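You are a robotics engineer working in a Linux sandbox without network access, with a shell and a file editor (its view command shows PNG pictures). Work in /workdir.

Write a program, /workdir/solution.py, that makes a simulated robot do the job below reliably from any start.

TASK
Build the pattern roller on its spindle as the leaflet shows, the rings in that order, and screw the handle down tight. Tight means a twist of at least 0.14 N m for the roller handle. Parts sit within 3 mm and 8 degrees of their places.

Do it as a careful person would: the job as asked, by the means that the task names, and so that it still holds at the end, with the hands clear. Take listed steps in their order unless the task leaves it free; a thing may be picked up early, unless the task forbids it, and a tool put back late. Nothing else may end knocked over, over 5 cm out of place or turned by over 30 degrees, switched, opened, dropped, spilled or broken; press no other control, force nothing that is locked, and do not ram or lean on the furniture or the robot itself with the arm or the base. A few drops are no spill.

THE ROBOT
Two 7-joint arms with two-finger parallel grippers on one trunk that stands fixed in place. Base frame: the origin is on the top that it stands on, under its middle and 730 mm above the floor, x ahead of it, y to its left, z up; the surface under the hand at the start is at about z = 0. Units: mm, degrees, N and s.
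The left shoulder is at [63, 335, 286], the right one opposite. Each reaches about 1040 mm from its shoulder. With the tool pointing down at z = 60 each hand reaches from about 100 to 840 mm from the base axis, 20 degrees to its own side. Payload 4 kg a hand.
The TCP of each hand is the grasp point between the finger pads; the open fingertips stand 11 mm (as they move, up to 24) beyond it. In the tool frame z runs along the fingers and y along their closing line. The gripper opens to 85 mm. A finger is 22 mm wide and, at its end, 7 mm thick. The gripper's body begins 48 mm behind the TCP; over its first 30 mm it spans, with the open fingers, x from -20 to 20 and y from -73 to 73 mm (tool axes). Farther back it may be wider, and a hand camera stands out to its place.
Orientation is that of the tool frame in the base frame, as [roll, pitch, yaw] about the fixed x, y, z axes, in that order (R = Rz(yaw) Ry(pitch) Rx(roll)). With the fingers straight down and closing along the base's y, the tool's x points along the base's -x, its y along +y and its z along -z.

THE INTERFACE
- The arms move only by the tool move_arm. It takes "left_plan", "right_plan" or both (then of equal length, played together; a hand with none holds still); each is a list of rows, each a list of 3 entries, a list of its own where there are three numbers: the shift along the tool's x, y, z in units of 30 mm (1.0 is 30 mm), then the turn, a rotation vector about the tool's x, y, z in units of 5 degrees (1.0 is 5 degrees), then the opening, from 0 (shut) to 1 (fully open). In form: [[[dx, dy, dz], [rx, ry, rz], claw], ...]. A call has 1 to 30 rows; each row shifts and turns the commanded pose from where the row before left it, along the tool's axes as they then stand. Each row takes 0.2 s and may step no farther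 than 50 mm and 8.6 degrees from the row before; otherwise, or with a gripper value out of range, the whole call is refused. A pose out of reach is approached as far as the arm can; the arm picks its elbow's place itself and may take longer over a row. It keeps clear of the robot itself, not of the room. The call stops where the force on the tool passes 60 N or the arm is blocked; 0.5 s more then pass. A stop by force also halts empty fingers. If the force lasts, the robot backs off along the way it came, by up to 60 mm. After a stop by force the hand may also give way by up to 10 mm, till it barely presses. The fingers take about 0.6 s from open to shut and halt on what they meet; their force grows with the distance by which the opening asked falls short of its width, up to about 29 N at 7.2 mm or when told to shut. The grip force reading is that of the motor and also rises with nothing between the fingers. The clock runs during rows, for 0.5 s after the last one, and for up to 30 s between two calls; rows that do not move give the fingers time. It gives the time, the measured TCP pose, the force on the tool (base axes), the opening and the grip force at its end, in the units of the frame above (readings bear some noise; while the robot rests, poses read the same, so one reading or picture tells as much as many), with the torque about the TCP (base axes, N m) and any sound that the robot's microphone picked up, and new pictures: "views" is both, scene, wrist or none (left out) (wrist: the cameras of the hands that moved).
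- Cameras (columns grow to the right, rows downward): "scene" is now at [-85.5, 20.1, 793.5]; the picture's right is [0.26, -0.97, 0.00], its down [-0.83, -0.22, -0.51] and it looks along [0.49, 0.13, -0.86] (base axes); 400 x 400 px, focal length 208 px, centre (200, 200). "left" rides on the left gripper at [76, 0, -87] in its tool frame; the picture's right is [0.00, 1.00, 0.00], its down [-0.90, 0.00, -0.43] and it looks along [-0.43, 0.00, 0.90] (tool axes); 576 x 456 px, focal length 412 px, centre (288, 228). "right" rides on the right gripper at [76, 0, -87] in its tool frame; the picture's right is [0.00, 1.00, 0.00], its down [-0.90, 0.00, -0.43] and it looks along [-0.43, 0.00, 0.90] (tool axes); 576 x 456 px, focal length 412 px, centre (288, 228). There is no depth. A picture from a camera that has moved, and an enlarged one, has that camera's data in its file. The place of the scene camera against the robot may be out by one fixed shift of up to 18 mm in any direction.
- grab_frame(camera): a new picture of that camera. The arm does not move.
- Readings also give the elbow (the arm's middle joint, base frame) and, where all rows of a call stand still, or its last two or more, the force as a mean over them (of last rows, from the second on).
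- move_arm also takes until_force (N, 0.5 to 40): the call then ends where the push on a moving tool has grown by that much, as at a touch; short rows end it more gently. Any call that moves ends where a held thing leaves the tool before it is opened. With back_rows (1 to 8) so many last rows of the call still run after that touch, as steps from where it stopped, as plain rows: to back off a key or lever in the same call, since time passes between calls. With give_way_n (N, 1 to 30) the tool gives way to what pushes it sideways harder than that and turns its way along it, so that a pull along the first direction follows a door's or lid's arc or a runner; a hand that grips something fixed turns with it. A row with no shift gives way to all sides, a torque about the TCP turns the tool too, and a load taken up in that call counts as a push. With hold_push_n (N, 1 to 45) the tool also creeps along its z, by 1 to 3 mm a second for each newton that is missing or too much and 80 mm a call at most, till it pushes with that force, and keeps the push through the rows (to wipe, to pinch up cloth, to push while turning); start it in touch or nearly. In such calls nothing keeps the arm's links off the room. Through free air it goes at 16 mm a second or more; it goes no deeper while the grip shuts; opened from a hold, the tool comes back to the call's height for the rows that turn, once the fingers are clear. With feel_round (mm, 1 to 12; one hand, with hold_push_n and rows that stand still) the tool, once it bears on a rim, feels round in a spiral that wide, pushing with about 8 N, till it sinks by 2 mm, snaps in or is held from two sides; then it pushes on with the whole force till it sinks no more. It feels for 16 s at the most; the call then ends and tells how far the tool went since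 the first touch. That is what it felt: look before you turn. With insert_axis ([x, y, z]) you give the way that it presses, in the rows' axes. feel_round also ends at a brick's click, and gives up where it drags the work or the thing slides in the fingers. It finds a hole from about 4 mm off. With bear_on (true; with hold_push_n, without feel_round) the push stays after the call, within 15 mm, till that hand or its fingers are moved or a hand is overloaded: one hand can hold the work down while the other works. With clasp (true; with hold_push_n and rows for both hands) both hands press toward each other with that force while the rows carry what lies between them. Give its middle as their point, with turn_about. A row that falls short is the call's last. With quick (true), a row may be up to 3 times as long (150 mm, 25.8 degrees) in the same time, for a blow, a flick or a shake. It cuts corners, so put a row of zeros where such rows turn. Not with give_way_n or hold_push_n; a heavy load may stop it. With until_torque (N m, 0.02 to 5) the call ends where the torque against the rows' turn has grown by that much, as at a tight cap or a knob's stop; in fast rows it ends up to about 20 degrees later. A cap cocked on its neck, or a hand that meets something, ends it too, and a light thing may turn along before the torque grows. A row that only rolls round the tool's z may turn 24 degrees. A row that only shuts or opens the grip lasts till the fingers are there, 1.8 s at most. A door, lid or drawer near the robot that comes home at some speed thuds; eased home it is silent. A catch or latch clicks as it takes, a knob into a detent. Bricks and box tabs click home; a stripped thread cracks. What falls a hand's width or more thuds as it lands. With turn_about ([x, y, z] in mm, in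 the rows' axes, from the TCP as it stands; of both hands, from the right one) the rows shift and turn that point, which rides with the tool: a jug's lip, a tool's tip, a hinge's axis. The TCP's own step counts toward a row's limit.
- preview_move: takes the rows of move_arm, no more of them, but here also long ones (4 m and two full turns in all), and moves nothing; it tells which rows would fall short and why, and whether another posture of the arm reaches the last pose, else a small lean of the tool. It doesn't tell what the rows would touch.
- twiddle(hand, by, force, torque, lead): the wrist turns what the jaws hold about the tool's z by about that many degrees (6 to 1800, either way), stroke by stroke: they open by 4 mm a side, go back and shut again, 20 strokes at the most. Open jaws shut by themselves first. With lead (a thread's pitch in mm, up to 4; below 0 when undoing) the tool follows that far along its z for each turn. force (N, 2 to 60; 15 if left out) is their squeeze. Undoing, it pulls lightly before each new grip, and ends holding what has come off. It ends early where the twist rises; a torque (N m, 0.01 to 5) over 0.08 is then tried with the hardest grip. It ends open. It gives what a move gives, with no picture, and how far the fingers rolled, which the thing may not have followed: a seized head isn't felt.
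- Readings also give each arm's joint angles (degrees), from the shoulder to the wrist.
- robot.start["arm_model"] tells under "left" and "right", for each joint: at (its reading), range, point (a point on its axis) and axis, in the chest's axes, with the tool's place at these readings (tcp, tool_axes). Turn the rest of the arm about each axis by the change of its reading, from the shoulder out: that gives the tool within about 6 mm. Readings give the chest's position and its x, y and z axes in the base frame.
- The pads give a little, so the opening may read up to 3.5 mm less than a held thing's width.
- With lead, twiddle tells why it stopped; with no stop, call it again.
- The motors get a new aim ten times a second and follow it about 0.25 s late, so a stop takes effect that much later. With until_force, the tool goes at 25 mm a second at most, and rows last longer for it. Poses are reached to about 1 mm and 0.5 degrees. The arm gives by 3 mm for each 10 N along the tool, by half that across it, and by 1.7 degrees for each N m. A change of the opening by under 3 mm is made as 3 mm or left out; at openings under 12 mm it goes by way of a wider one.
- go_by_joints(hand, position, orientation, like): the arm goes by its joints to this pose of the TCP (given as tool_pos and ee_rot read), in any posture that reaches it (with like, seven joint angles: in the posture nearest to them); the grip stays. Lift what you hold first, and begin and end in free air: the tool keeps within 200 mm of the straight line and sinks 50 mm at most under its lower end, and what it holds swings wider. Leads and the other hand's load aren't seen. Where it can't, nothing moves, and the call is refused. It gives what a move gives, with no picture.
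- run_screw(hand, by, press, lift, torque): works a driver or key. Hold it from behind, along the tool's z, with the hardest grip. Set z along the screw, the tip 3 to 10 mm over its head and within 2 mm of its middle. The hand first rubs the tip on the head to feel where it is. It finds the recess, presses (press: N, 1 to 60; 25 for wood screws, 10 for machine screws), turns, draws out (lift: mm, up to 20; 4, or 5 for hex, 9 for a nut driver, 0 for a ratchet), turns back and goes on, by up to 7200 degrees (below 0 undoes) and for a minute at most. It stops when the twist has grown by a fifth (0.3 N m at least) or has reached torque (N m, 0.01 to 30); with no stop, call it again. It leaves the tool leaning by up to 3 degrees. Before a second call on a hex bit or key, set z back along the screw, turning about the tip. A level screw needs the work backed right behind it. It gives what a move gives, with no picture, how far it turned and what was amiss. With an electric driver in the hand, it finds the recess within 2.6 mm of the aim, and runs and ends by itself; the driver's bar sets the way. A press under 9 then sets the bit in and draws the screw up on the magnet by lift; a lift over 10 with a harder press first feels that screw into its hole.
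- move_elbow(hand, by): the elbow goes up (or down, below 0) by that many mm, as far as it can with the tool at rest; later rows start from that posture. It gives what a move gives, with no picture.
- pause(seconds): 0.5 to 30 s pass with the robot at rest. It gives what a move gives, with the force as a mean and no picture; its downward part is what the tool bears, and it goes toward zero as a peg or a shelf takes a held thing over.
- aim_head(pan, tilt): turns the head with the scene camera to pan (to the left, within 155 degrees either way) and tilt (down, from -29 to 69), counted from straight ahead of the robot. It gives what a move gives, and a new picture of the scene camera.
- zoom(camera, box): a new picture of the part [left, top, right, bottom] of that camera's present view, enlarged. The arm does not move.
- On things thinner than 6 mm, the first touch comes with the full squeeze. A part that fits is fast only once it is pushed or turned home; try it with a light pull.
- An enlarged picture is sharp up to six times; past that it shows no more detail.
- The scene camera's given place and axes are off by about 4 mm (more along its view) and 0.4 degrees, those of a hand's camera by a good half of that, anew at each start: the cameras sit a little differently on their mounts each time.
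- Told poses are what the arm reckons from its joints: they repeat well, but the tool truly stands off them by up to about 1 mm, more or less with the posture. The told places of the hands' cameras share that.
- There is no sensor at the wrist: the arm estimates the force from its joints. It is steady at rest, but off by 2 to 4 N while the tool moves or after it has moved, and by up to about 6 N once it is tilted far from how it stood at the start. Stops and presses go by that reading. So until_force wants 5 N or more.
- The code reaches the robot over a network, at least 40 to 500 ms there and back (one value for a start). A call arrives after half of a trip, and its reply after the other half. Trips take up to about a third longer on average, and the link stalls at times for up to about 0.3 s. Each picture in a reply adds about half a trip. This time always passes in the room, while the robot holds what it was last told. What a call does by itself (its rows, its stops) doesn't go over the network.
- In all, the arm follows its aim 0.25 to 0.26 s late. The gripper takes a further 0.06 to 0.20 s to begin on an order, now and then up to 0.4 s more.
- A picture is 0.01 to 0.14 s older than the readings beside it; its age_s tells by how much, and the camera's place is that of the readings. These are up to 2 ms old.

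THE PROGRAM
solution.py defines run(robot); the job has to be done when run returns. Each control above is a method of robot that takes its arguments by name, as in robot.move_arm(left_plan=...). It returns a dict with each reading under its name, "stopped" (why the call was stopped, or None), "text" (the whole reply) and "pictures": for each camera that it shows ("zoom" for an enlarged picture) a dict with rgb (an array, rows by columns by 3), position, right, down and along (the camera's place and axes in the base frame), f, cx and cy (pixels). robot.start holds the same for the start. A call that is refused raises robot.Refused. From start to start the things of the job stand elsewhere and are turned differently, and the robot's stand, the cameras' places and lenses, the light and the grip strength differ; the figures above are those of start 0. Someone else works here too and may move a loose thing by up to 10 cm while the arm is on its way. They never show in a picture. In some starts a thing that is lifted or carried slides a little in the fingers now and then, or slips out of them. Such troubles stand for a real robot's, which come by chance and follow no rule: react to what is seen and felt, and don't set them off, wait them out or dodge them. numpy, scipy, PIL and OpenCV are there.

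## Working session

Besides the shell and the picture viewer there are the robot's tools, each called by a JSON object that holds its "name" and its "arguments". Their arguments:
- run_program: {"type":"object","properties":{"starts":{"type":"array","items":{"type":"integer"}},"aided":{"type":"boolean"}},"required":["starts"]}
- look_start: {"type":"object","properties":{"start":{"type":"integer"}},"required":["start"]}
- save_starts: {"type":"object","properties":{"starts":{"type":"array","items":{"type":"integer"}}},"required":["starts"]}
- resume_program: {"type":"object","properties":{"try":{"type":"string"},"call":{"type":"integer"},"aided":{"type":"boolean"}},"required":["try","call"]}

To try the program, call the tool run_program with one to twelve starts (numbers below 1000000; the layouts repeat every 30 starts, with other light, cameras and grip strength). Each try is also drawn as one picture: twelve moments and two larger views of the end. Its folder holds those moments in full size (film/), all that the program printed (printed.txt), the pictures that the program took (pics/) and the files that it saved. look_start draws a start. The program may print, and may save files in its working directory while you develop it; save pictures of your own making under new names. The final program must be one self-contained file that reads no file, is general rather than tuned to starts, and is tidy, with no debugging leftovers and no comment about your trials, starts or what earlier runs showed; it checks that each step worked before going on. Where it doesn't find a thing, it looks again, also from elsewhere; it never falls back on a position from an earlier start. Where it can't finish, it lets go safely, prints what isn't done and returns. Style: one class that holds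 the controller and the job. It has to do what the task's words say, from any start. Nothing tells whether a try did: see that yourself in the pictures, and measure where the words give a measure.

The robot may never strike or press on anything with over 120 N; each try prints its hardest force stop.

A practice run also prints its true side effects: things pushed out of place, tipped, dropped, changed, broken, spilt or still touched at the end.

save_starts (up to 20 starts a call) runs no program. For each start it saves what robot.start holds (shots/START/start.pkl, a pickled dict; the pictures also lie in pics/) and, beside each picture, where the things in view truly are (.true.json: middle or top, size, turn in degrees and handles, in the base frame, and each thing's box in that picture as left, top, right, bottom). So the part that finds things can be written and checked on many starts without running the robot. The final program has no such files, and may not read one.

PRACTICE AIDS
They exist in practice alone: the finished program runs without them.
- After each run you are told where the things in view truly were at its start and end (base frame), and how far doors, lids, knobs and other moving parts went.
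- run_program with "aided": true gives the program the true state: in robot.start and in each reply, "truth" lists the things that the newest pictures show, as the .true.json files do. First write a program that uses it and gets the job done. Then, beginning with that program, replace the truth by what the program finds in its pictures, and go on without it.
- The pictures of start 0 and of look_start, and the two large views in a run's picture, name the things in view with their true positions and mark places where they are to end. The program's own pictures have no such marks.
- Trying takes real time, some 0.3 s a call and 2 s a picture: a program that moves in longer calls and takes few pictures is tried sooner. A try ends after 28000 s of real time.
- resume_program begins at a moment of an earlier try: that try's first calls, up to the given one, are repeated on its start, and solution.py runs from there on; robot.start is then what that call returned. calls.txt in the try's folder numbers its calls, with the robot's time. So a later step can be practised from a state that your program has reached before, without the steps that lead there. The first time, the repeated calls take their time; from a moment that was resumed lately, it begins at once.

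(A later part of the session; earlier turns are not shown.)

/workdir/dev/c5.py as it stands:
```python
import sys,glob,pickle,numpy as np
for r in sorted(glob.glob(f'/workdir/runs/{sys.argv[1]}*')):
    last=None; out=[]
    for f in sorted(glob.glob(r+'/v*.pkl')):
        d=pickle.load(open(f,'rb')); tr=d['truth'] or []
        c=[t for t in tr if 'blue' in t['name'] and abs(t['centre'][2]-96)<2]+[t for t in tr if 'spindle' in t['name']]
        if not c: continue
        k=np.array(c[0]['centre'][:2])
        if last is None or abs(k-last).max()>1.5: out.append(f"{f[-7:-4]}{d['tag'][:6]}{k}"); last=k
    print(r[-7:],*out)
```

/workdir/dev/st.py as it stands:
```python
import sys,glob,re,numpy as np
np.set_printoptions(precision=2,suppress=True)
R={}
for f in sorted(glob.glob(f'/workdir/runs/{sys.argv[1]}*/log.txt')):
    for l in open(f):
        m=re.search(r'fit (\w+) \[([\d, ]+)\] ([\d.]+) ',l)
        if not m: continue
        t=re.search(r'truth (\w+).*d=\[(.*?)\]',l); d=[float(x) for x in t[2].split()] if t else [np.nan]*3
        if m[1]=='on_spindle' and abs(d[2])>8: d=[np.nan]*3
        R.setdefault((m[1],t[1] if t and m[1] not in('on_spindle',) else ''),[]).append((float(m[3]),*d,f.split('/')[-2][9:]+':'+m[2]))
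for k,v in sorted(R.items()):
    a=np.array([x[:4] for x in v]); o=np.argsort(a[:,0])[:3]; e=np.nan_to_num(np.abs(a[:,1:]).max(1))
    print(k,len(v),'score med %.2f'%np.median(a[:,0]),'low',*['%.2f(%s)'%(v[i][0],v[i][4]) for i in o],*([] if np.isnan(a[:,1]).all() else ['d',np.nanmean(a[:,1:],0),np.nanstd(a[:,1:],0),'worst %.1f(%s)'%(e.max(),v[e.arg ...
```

```bash
cd /workdir/runs/023_start107; grep -n '#### step' log.txt | tail -5; awk '/#### step 7/{f=1} f' log.txt | cut -c1-230 | head -30; tail -32 calls.txt | cut -c1-260 | head -22
```

```text
82: 212.0 #### step 4 wave pattern ring call 132
104: 255.8 #### step 5 leaf pattern ring call 163
126: 312.9 #### step 6 daisy pattern ring call 195
148: 357.4 #### step 7 wave pattern ring call 230
170: 376.9 #### step 8 clearing the hands call 252
 357.4 #### step 7 wave pattern ring call 230
 357.4 !! travel Refused('it found no way there; nothing moved') right [256.92 331.17 310.   180.     0.    72.89]
 360.2 grip 75.6 tq -0.15 err [ 0.07 -0.43 -0.2 ] z 309.8 F [1.0, 0.3, -1.7] gap 75.9
 360.2 free right
 361.4 !! travel Refused('it found no way there; nothing moved') right [255.75 329.18 310.   180.     0.    73.37]
 364.0 grip 85 tq -0.05 err [ 0.17 -0.03 -0.2 ] z 309.8 F [-0.2, 1.4, 0.7] gap 85.0
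 364.0 free right
 364.0 !! travel Refused('it found no way there; nothing moved') right [256.45 329.23 310.   180.     0.    73.19]
 366.6 grip 85 tq -0.05 err [ 0.17 -0.03 -0.2 ] z 309.8 F [-0.2, 1.4, 0.7] gap 85.0
 366.6 free right
 366.6 !! travel Refused('it found no way there; nothing moved') right [256.5  329.26 310.   180.     0.    73.18]
 369.2 grip 85 tq -0.05 err [ 0.17 -0.03 -0.2 ] z 309.8 F [-0.2, 1.4, 0.8] gap 85.0
 369.2 free right
 369.2 !! travel Refused('it found no way there; nothing moved') right [256.45 329.3  310.   180.     0.    73.19]
 371.8 grip 85 tq -0.05 err [ 0.17 -0.03 -0.2 ] z 309.8 F [-0.2, 1.4, 0.8] gap 85.0
 371.8 free right
 371.8 !! travel Refused('it found no way there; nothing moved') right [256.51 329.27 310.   180.     0.    73.18]
 374.4 grip 85 tq -0.05 err [ 0.17 -0.03 -0.2 ] z 309.8 F [-0.2, 1.3, 0.7] gap 85.0
 374.4 free right
 374.4 !! travel Refused('it found no way there; nothing moved') right [ 256.5   329.22  310.   -180.      0.     73.19]
 376.9 grip 85 tq -0.05 err [ 0.17 -0.03 -0.2 ] z 309.8 F [-0.2, 1.5, 0.8] gap 85.0
 376.9 free right
 376.9 #### step 8 clearing the hands call 252
 381.8 build end
222 347.1 s move_arm
223 348.1 s move_arm
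224 349.1 s move_arm
225 350.1 s move_arm
226 351.1 s move_arm
227 353.6 s move_arm
228 355.0 s move_arm
229 357.4 s go_by_joints
230 357.5 s zoom
231 359.0 s move_arm
232 360.2 s move_arm
233 360.3 s grab_frame
234 361.4 s move_arm
235 362.6 s move_arm
236 364.0 s move_arm
237 364.1 s grab_frame
238 365.6 s move_arm
239 366.6 s move_arm
240 366.7 s grab_frame
241 368.2 s move_arm
242 369.2 s move_arm
243 369.2 s grab_frame
```

```bash
cd /workdir/runs; grep -h -B4 -A3 '!!' 023_start96/log.txt 023_start95/log.txt 023_start105/log.txt 023_start100/log.txt | cut -c1-200; grep -c OFF 023*/log.txt; grep -h 'heard' 023*/log.txt | cut -c1-200
```

```text
 204.1 plan_grasp daisy pattern ring right [474.17  65.02  35.07 179.98   0.02  -0.  ] 46.0 60.0 part in tool [   0.     -0.     15.56 -180.      0.      0.  ] room [ 4.19 48.3 ]
 213.8   fit grasp [30] 0.74 [474.62  65.11  19.86  -0.11   0.88  -0.  ] shift [0.46 0.1  0.35] 
 219.1 guarded err [-0.02 -0.52 -0.12] z 35.3 F [2.0, -0.7, -1.8] gap 60.0
 220.7 grip 34.0 tq 0.04 err [ 0.08 -0.52  0.08] z 35.5 F [1.9, -0.7, -1.8] gap 33.6
 220.7 !! holding RuntimeError('it is not in the fingers') right
 223.6 grip 53.6 tq 0.04 err [ 0.08 -0.42 -0.02] z 35.4 F [2.0, -0.7, -1.9] gap 54.0
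 225.9 free right
 228.4   fit on_spindle [32] 0.21 [343.33  24.94 152.3 ] lean 2.1 
--
 302.6   fit grasp [43] 0.75 [226.7   -0.15  19.56   0.39  -0.5   -0.  ] shift [-0.22 -0.67  0.05] 
 306.4 guarded err [-0.1   0.16 -0.52] z 34.6 F [-1.9, -0.8, -0.3] gap 60.8
 307.8 grip 34.0 tq 0.04 err [-0.2   0.26 -0.42] z 34.7 F [-2.0, -0.7, 0.0] gap 45.6
 309.9 note {'stopped': 'stopped in row 1 (left hand): the held thing left the tool; the commanded pose is now the '}
 309.9 !! move RuntimeError('the left arm stopped: stopped in row 1 (left hand): the held thing left the tool; the commanded pose is now the measured one') left [ 226.9     0.5   310.    179.99    0.0
 312.8 grip 53.6 tq 0.04 err [ 0.  -0.1 -0.1] z 113.4 F [0.5, -1.7, -2.4] gap 53.6
 314.6 free left
 317.0   fit on_spindle [45] 0.16 [342.76  25.38 137.49] lean 0.5 truth daisy  d=[-0.24  0.38 13.49] tilt 0 yaw 89.0
--
 482.3 plan_grasp roller handle left [ 439.56  -20.12   37.34 -179.99    0.    -67.29] 24.0 38.0 part in tool [ -8.     0.    13.33   0.   -90.     0.  ] room [2.68 5.4 ]
 492.1   fit grasp [79] 0.74 [436.52 -13.34  24.55  -9.22  88.62 103.73] shift [ 0.05 -0.59  0.55] 
 495.2 guarded err [ 0.09  0.22 -0.89] z 37.0 F [-1.9, -1.5, 2.2] gap 38.0
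 496.7 grip 12.0 tq 0.13 err [ 0.09  0.22 -0.89] z 37.0 F [-1.8, -1.5, 2.2] gap 11.9
 496.7 !! holding RuntimeError('it is not in the fingers') left
 499.3 grip 31.9 tq 0.03 err [-0.11  0.42 -0.79] z 37.1 F [-1.0, -1.3, 2.2] gap 32.0
 501.3 free left
 508.4   fit locate [82, 83] 0.64 [435.31  76.07  25.59] lean 88.9 truth roller d=[-0.69 -0.93  1.59] tilt 90 yaw 111.0
--
  88.7 plan_grasp blue guide ring left [342.34 204.2   32.83 179.97   0.01  50.  ] 58.0 72.0 part in tool [   0.     -0.     15.82 -180.      0.     50.  ] room [ 5.17 18.76]
  95.7   fit grasp [16] 0.84 [342.49 205.28  17.19  -0.49   0.34  -0.  ] shift [0.14 1.08 0.18] 
  98.6 guarded err [ 0.21 -0.38 -0.01] z 33.0 F [-1.3, -1.5, 0.7] gap 72.5
 100.0 grip 46.0 tq -0.04 err [-0.39 -0.08  0.59] z 33.6 F [-0.7, -1.0, 3.0] gap 46.7
 100.0 !! holding RuntimeError('it is not in the fingers') left
 102.3 grip 66.7 tq -0.06 err [-0.39 -0.28 -0.51] z 32.5 F [-0.3, -1.5, 0.1] gap 66.7
 104.5 free left
 106.8   fit on_spindle [18] 0.15 [342.46  25.24 163.21] lean 0.3 
--
 433.6   fit grasp [71] 0.79 [ 238.93 -143.01   16.93    0.09   -0.04   -0.  ] shift [-0.07  0.05 -0.08] 
 436.5 guarded err [-0.44 -0.58 -0.15] z 32.6 F [0.2, 0.9, 0.3] gap 72.5
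 437.9 grip 46.0 tq 0.08 err [-0.44 -0.58  0.05] z 32.8 F [-0.6, 1.1, 1.0] gap 57.7
 442.6 note {'stopped': 'stopped in row 4 (right hand): the held thing left the tool; the commanded pose is now the', 'heard': 'thud'}
 445.9 !! holding RuntimeError('it is not in the fingers') right
 448.2 grip 66.4 tq -0.07 err [ 0.24 -0.06 -0.24] z 300.6 F [0.8, 0.5, 0.7] gap 66.4
 449.0 free right
 450.8   fit on_spindle [73] 0.19 [342.76  25.14 195.28] lean 2.1 truth wave p d=[-0.24  0.14 12.28] tilt 0 yaw 90.0
--
 205.0 plan_grasp daisy pattern ring right [ 330.1    61.5    35.07 -179.98    0.01  110.  ] 46.0 60.0 part in tool [ -0.     0.    15.56 180.     0.   110.  ] room [4.19 7.37]
 213.6   fit grasp [30] 0.72 [330.43  61.86  19.77  -0.5   -0.05   0.  ] shift [0.33 0.36 0.26] 
 217.4 guarded err [ 0.07  0.04 -0.73] z 34.6 F [1.6, -0.1, 0.1] gap 60.5
 219.0 grip 34.0 tq -0.05 err [ 0.07 -0.06  0.27] z 35.6 F [1.3, 0.3, 2.1] gap 34.4
 219.0 !! holding RuntimeError('it is not in the fingers') right
 221.8 grip 54.4 tq -0.1 err [-0.13 -0.26 -0.43] z 34.9 F [1.1, -0.2, 0.8] gap 54.3
 224.0 free right
 226.1   fit on_spindle [32] 0.24 [343.93 -24.03 121.86] lean 0.9 truth roller d=[0.93 0.97 0.86] tilt 0 yaw -90.0
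023_start100/log.txt:0
023_start105/log.txt:0
023_start106/log.txt:0
023_start107/log.txt:0
023_start90/log.txt:0
023_start91/log.txt:0
023_start92/log.txt:0
023_start93/log.txt:0
023_start95/log.txt:0
023_start96/log.txt:0
023_start98/log.txt:0
023_start99/log.txt:0
 442.6 note {'stopped': 'stopped in row 4 (right hand): the held thing left the tool; the commanded pose is now the', 'heard': 'thud'}
```

View /workdir/runs/023_start107/film.png

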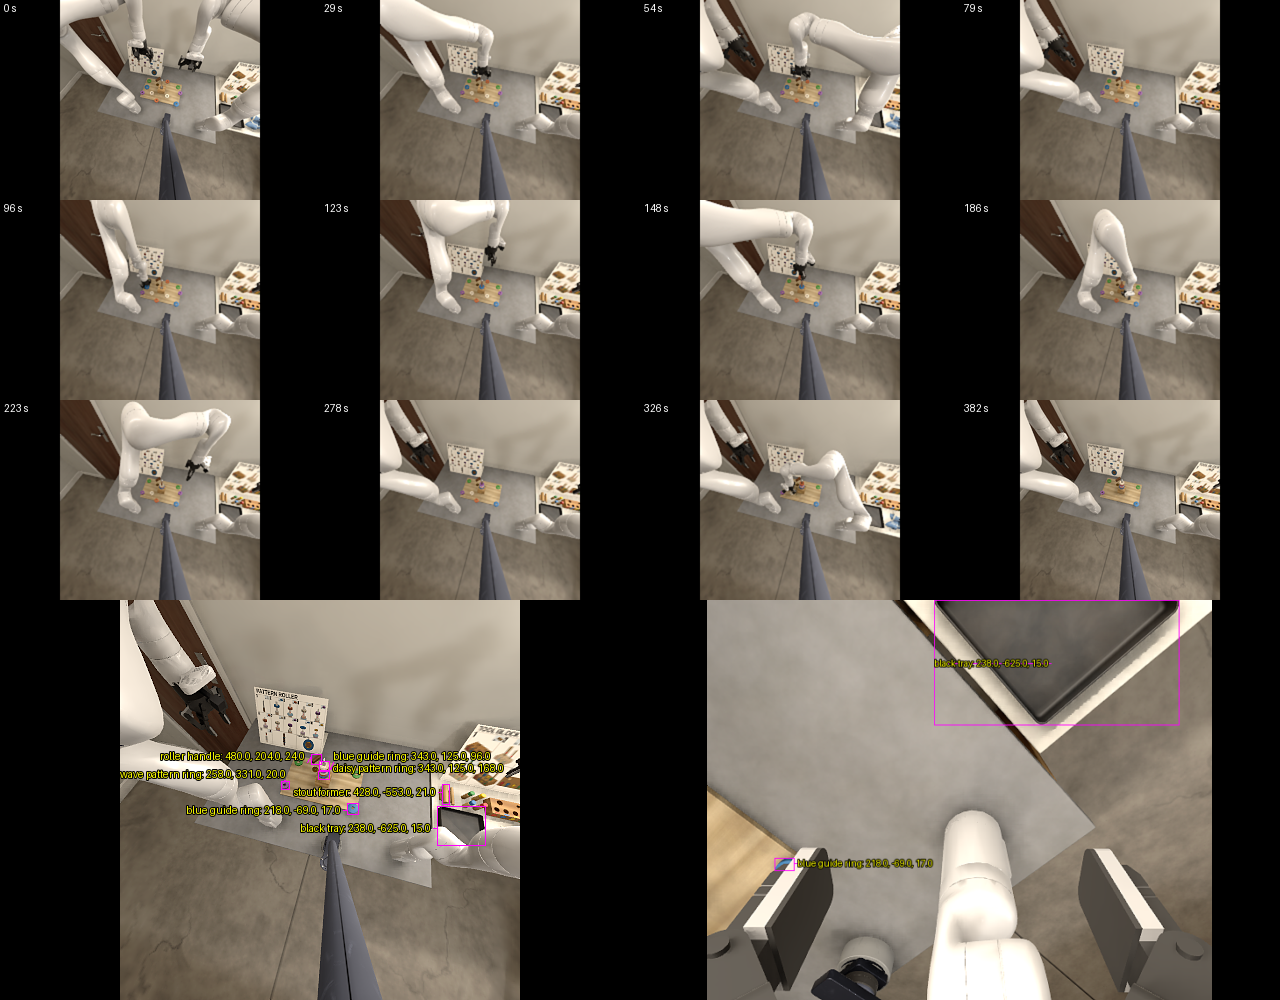

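```bash
cd /workdir/runs; for s in 90 93 106 96; do echo == $s; awk '/#### step 11/{f=1} f' 023_start$s/log.txt | grep -E 'twist|roll|pull_tight|fit on_sp' | tail -12 | cut -c1-150; done; grep -h 'pull_tight' 023*/log.txt
```

```text
== 90
 706.7 twist -121.9 tq -0.18 False yaw -48.8 err [-0.2  -0.86  2.14] z 279.1 F [-0.8, -0.5, -0.8] gap 24.0
 723.7 twist -122.4 tq -0.19 False yaw -48.8 err [-0.1  -0.86  2.76] z 279.1 F [-1.3, -0.4, -0.6] gap 24.0
 740.6 twist -123.1 tq -0.15 False yaw -48.8 err [ 0.22 -1.23  3.42] z 278.9 F [-1.7, 1.4, 0.2] gap 24.0
 753.1 twist -124.4 tq -0.21 False yaw -48.7 err [-0.33 -0.62  3.61] z 278.7 F [-2.1, -0.2, -0.2] gap 24.0
 769.8 twist -125.2 tq 0.05 False yaw -48.4 err [-0.6  -1.02  4.96] z 279.1 F [-0.7, 0.5, 1.3] gap 24.0
 780.2 twist 22.7 tq -0.18 True yaw 120.5 err [0. 0. 0.] z 280.1 F [-1.8, -0.6, 0.0] gap 24.0
 781.4 roll tq -0.11 yaw 118.8
 782.6 roll tq -0.06 yaw 117.0
 783.8 roll tq 0.24 yaw 115.4
 785.1 roll tq 0.26 yaw 113.5
 785.1 pull_tight True idle -0.15
 791.0   fit on_spindle [94] 0.81 [342.54  76.15 245.26] lean 0.1 truth roller d=[-0.46  0.15  0.26] tilt 0 yaw -154.0
== 93
 772.7 twist 126.4 tq -0.01 False yaw -160.1 err [-0.43  2.01  3.33] z 278.8 F [0.8, 1.0, 1.2] gap 24.0
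 790.0 twist 127.7 tq 0.02 False yaw -160.2 err [-0.33  2.22  3.68] z 277.8 F [1.1, -0.9, -1.9] gap 24.0
 808.7 twist 128.2 tq -0.01 False yaw -159.8 err [-0.5   0.81  5.18] z 278.9 F [1.0, 0.0, 1.7] gap 24.0
 823.3 twist -13.5 tq -0.05 True yaw 0.7 err [0. 0. 0.] z 278.3 F [-0.2, 1.0, -0.1] gap 24.0
 824.7 roll tq 0.13 yaw -0.8
 826.1 roll tq 0.25 yaw -2.7
 827.5 roll tq 0.24 yaw -4.6
 828.9 roll tq 0.27 yaw -6.6
 830.3 roll tq 0.31 yaw -8.7
 831.7 roll tq 0.39 yaw -10.4
 831.7 pull_tight True idle -0.08
 838.2   fit on_spindle [89] 0.80 [343.35 -76.42 245.81] lean 0.6 truth roller d=[ 0.35 -1.42  0.81] tilt 0 yaw 170.0
== 106
 744.8 twist -117.8 tq -0.01 False yaw -39.1 err [-0.7  0.7  2.6] z 278.2 F [0.9, 0.1, -0.5] gap 24.1
 757.6 twist -118.4 tq 0.05 False yaw -38.7 err [-0.28  0.4   3.81] z 279.3 F [1.3, -2.1, -0.6] gap 24.1
 770.3 twist -119.6 tq 0.01 False yaw -39.0 err [-0.1   0.7   4.82] z 279.3 F [0.6, 0.0, -0.3] gap 24.1
 789.7 twist -119.9 tq 0.13 False yaw -38.5 err [-0.12  0.41  4.97] z 278.8 F [-0.8, -0.3, -0.2] gap 24.1
 798.2 twist 26.5 tq -0.11 True yaw 131.8 err [0. 0. 0.] z 279.1 F [0.3, 0.8, -2.3] gap 24.1
 799.5 roll tq 0.07 yaw 130.2
 800.8 roll tq -0.03 yaw 128.2
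 802.1 roll tq 0.24 yaw 126.7
 803.4 roll tq 0.45 yaw 125.0
 804.7 roll tq 0.43 yaw 123.0
 804.7 pull_tight True idle 0.035
 810.9   fit on_spindle [89] 0.82 [293.92  74.99 246.72] lean 0.3 truth roller d=[-0.08 -0.01  1.72] tilt 0 yaw -54.0
== 96
 922.9 roll tq 0.21 yaw -67.3
 924.3 roll tq 0.01 yaw -69.6
 924.3 pull_tight False idle 0.025
 940.5 twist -54.1 tq -0.01 False yaw 20.5 err [ 0.11  0.89 -0.09] z 278.6 F [0.1, -1.2, -0.5] gap 23.9
 954.0 twist -54.4 tq 0.0 False yaw 20.3 err [-0.35  1.45  0.46] z 278.5 F [0.6, -4.5, -2.1] gap 23.9
 967.6 twist -48.4 tq 0.2 True yaw 28.6 err [0. 0. 0.] z 278.3 F [2.0, -1.9, -2.5] gap 23.9
 969.0 roll tq 0.12 yaw 27.1
 970.5 roll tq 0.28 yaw 25.4
 971.9 roll tq 0.42 yaw 23.6
 973.3 roll tq 0.42 yaw 21.4
 973.3 pull_tight True idle 0.035
 978.3   fit on_spindle [106] 0.82 [343.56  25.03 245.56] lean 0.9 truth roller d=[0.56 0.03 0.56] tilt 0 yaw -68.0
 915.1 pull_tight True idle -0.045
 680.4 pull_tight False idle 0.025
 805.0 pull_tight True idle -0.01
 804.7 pull_tight True idle 0.035
 785.1 pull_tight True idle -0.15
 687.0 pull_tight False idle -0.055
 759.4 pull_tight False idle 0.02
 776.3 pull_tight True idle -0.015000000000000001
 851.4 pull_tight False idle -0.055
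 865.8 pull_tight True idle -0.045
 831.7 pull_tight True idle -0.08
 753.0 pull_tight True idle -0.07500000000000001
 924.3 pull_tight False idle 0.025
 973.3 pull_tight True idle 0.035
 700.5 pull_tight False idle 0.125
 845.4 pull_tight True idle 0.045
 804.6 pull_tight True idle -0.005
```

```bash
cd /workdir/dev; python3 st.py '023*' 2>&1 | tail -30; python3 c5.py '023*' | tail -14
```

```text
('calibrate', '') 24 score med 0.58 low 0.52(91:9, 10, 11, 12) 0.54(93:5, 6, 7, 8) 0.54(99:5, 6, 7, 8)
('find_board', '') 12 score med 0.40 low 0.34(100:3, 4) 0.34(106:3, 4) 0.35(107:3, 4)
('grasp', '') 126 score med 0.77 low 0.60(90:79) 0.65(105:57) 0.66(106:30)
('in_hand', 'blue') 23 score med 0.73 low 0.69(90:17) 0.70(99:66) 0.72(95:66) d [-0.3   0.24 -0.47] [0.69 0.64 0.39] worst 2.3(90:17)
('in_hand', 'brass') 13 score med 0.79 low 0.75(98:73) 0.76(100:79) 0.77(96:85) d [ 0.23 -0.3   0.93] [0.65 0.58 0.54] worst 1.8(92:77)
('in_hand', 'daisy') 24 score med 0.57 low 0.54(96:37) 0.56(92:52) 0.56(99:31) d [-0.32 -0.31 -0.93] [0.82 0.82 0.61] worst 1.9(100:58)
('in_hand', 'leaf') 24 score med 0.72 low 0.62(90:45) 0.66(91:45) 0.69(100:24) d [-0.37 -0.16 -0.45] [0.77 0.7  0.62] worst 1.8(100:51)
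('in_hand', 'roller') 30 score med 0.78 low 0.72(98:82) 0.74(90:87) 0.74(96:99) d [-0.08 -0.27  0.33] [0.7  0.61 0.51] worst 1.8(106:80)
('in_hand', 'wave') 23 score med 0.71 low 0.67(98:59) 0.68(100:44) 0.68(96:71) d [-0.3  -0.09 -0.93] [0.74 0.86 0.49] worst 2.1(90:38)
('locate', 'blue') 50 score med 0.74 low 0.65(93:63, 64) 0.66(91:14, 15) 0.66(91:14, 15) d [-0.14  0.15  1.05] [0.8  0.63 0.65] worst 2.5(99:63, 64)
('locate', 'brass') 22 score med 0.75 low 0.70(100:76, 77) 0.70(100:76, 77) 0.71(106:70, 71) d [-0.08  0.03  1.64] [0.44 0.75 0.7 ] worst 3.1(106:70, 71)
('locate', 'daisy') 52 score med 0.67 low 0.60(107:28, 29) 0.60(107:28, 29) 0.62(105:55, 56) d [-0.08  0.17  0.77] [0.89 0.8  0.92] worst 2.6(96:61, 62)
('locate', 'leaf') 48 score med 0.73 low 0.67(91:42, 43) 0.67(91:42, 43) 0.69(96:54, 55) d [-0.16  0.37  0.7 ] [0.82 0.76 0.76] worst 2.3(100:48, 49)
('locate', 'roller') 32 score med 0.67 low 0.59(98:77, 78) 0.59(98:77, 78) 0.62(90:82, 83) d [-0.34  0.27  1.33] [0.7  0.91 1.11] worst 3.9(99:77, 78)
('locate', 'wave') 48 score med 0.72 low 0.57(91:35, 36) 0.58(91:35, 36) 0.62(92:56, 57) d [-0.12  0.26  0.65] [0.7  0.81 0.5 ] worst 1.7(100:62, 63)
('measure', '') 120 score med 0.60 low 0.54(105:10) 0.54(90:10) 0.54(99:8)
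('on_spindle', '') 132 score med 0.66 low 0.15(105:18) 0.16(96:45) 0.19(105:73) d [-0.04  0.13  0.19] [0.75 0.72 0.82] worst 2.1(106:75)
('track_spindle', '') 141 score med 0.65 low 0.52(100:45) 0.54(100:38) 0.54(91:39)
tart100 005calibr[343. -25.]
tart105 005calibr[343.  25.]
tart106 005calibr[293.  75.]
tart107 005calibr[343. 125.]
start90 005calibr[343.  75.]
start91 005calibr[343. -25.]
start92 005calibr[343. 125.]
start93 005calibr[343. -75.]
start95 005calibr[343.  25.]
start96 005calibr[343.  25.]
start98 005calibr[343. -25.]
start99 005calibr[293.  25.]
```

```bash
cd /workdir/runs; awk '/#### step 11/{f=1} f' 023_start93/log.txt | cut -c1-150 | head -50; tail -5 023_start93/calls.txt; ls 023_start93 | grep -v '^v' | head -30
```

```text
 649.8 #### step 11 tightening the handle call 364
 652.8   fit track_spindle [86] 0.63 [343.5  -76.49  -0.  ] lean 0.2 
 652.8   fit on_spindle [87] 0.81 [342.86 -76.19 250.81] lean 0.9 truth roller d=[-0.14 -1.19  0.81] tilt 0 yaw 20.0
 652.8   colour 0.59
 664.7 guarded err [-0.14 -0.04 -1.  ] z 277.8 F [1.8, 0.7, 0.0] gap 45.6
 666.9 align miss [-0.04 -0.24 -0.5 ] [ 0.1  -0.1   0.18] [1.9, 0.7, 0.1]
 668.4 grip 12 tq 0.06 err [-0.08 -0.47 -0.81] z 278.4 F [1.9, 0.6, 0.5] gap 24.0
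 674.4 twist 88.3 tq -0.1 False yaw -160.2 err [ 0.    0.9  -0.78] z 277.8 F [1.7, 0.2, -2.9] gap 24.0
 676.8 grip 46 tq -0.08 err [ 0.3   0.7  -0.28] z 278.3 F [-0.6, 1.4, 0.4] gap 45.6
 685.9 align miss [-0.04 -0.54 -0.3 ] [-0.1  -0.1   0.08] [0.5, 1.4, -0.9]
 687.5 grip 12 tq -0.18 err [-0.19  0.45  0.48] z 278.6 F [0.5, 1.6, -0.6] gap 24.0
 696.3 twist 115.7 tq 0.0 False yaw -160.4 err [0.1  0.28 0.71] z 278.2 F [0.8, 0.6, 1.4] gap 24.0
 697.7 grip 46 tq -0.09 err [-0.9   0.08  0.61] z 278.1 F [-0.2, 0.5, 0.5] gap 45.6
 702.5 align miss [ 0.16  0.16 -0.2 ] [-0.2   0.3   0.08] [0.7, 1.6, -0.5]
 704.0 grip 12 tq -0.12 err [-1.04  0.25  0.31] z 278.5 F [0.7, 1.6, -0.4] gap 24.0
 710.4 twist 122.5 tq -0.06 False yaw -160.4 err [0.35 0.88 0.44] z 278.0 F [0.8, -0.2, -3.2] gap 24.0
 712.6 grip 46 tq -0.03 err [-0.15  0.68  1.14] z 278.7 F [-0.8, 0.9, 0.4] gap 45.6
 722.1 align miss [-0.04  0.26  0.1 ] [-0.3  -0.1  -0.22] [-1.4, 0.4, 0.6]
 723.7 grip 12 tq 0.0 err [-0.03  0.77  0.88] z 278.7 F [-0.2, 1.3, 2.3] gap 24.0
 729.7 twist 123.4 tq 0.04 False yaw -160.2 err [-0.15  1.16  0.61] z 277.8 F [0.7, 1.9, -1.6] gap 24.0
 732.0 grip 46 tq -0.16 err [-0.85  1.06  1.91] z 279.1 F [-0.3, 0.9, -0.1] gap 45.6
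 736.9 align miss [-0.14 -0.04  0.4 ] [-0.1   0.4  -0.22] [0.3, 2.4, -0.5]
 738.3 grip 12 tq -0.09 err [-0.69  0.83  2.31] z 279.2 F [0.2, 2.4, -0.3] gap 24.0
 743.8 twist 124.2 tq -0.02 False yaw -160.3 err [-0.7   1.92  2.24] z 278.5 F [0.9, 1.4, 0.1] gap 24.0
 745.4 grip 46 tq -0.08 err [-0.8   1.82  2.14] z 278.4 F [-1.1, 1.7, 0.4] gap 45.6
 751.4 align miss [-0.04 -0.04 -0.4 ] [ 0.    0.1  -0.22] [-0.5, 1.6, -0.6]
 753.0 grip 12 tq -0.09 err [-0.71  1.69  2.91] z 278.8 F [-0.6, 1.7, -0.5] gap 24.0
 758.2 twist 125.6 tq -0.09 False yaw -160.2 err [-0.09  2.26  3.05] z 278.3 F [1.4, -0.6, 0.4] gap 24.0
 759.8 grip 46 tq -0.14 err [-0.89  2.36  3.15] z 278.4 F [0.4, 0.5, -0.1] gap 45.6
 765.8 align miss [-0.24 -0.14  0.6 ] [ 0.    0.1  -0.32] [1.2, 0.1, 0.0]
 767.4 grip 12 tq -0.08 err [-1.36  2.53  3.18] z 279.3 F [1.2, 0.1, 0.0] gap 24.0
 772.7 twist 126.4 tq -0.01 False yaw -160.1 err [-0.43  2.01  3.33] z 278.8 F [0.8, 1.0, 1.2] gap 24.0
 774.1 grip 46 tq -0.02 err [-1.13  1.91  4.03] z 279.5 F [-0.2, 0.7, 0.2] gap 45.6
 782.5 align miss [ 0.06  0.06 -0.2 ] [-0.1   0.4  -0.32] [1.1, 1.9, 1.0]
 784.0 grip 12 tq 0.04 err [-0.97  2.03  3.84] z 278.6 F [1.1, 1.8, 1.1] gap 24.0
 790.0 twist 127.7 tq 0.02 False yaw -160.2 err [-0.33  2.22  3.68] z 277.8 F [1.1, -0.9, -1.9] gap 24.0
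 792.3 grip 46 tq -0.06 err [-0.23  2.12  4.68] z 278.8 F [1.1, 0.5, 0.0] gap 45.6
 801.9 align miss [-0.64 -0.14 -0.2 ] [-0.1   0.3  -0.22] [-0.5, 2.0, 0.5]
 803.5 grip 12 tq -0.03 err [-0.59  2.35  5.34] z 279.7 F [-0.5, 1.6, 0.9] gap 24.0
 808.7 twist 128.2 tq -0.01 False yaw -159.8 err [-0.5   0.81  5.18] z 278.9 F [1.0, 0.0, 1.7] gap 24.0
 810.3 grip 46 tq -0.15 err [-0.5   1.71  5.28] z 279.0 F [0.8, 0.6, 1.2] gap 45.6
 820.0 align miss [-0.44 -0.14 -0.4 ] [-0.1   0.3  -0.22] [0.1, 2.2, 1.0]
 821.6 grip 12 tq -0.08 err [-0.81  0.86  5.33] z 278.4 F [-0.2, 2.2, 1.0] gap 24.0
 823.3 note {'stopped': 'stopped in row 3 (left hand): the torque grew by the amount asked; the commanded pose is n'}
 823.3 twist -13.5 tq -0.05 True yaw 0.7 err [0. 0. 0.] z 278.3 F [-0.2, 1.0, -0.1] gap 24.0
 824.7 roll tq 0.13 yaw -0.8
 826.1 roll tq 0.25 yaw -2.7
 827.5 roll tq 0.24 yaw -4.6
 828.9 roll tq 0.27 yaw -6.6
 830.3 roll tq 0.31 yaw -8.7
447 833.3 s move_arm
448 838.2 s go_by_joints
449 838.5 s zoom
450 839.0 s zoom
451 844.8 s go_by_joints
calls.txt
film
film.png
log.txt
pics
printed.txt
solution.py
state00.pkl
state01.pkl
state02.pkl
state03.pkl
state04.pkl
state05.pkl
state06.pkl
state07.pkl
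state08.pkl
state09.pkl
state10.pkl
state11.pkl
state12.pkl
state13.pkl
```

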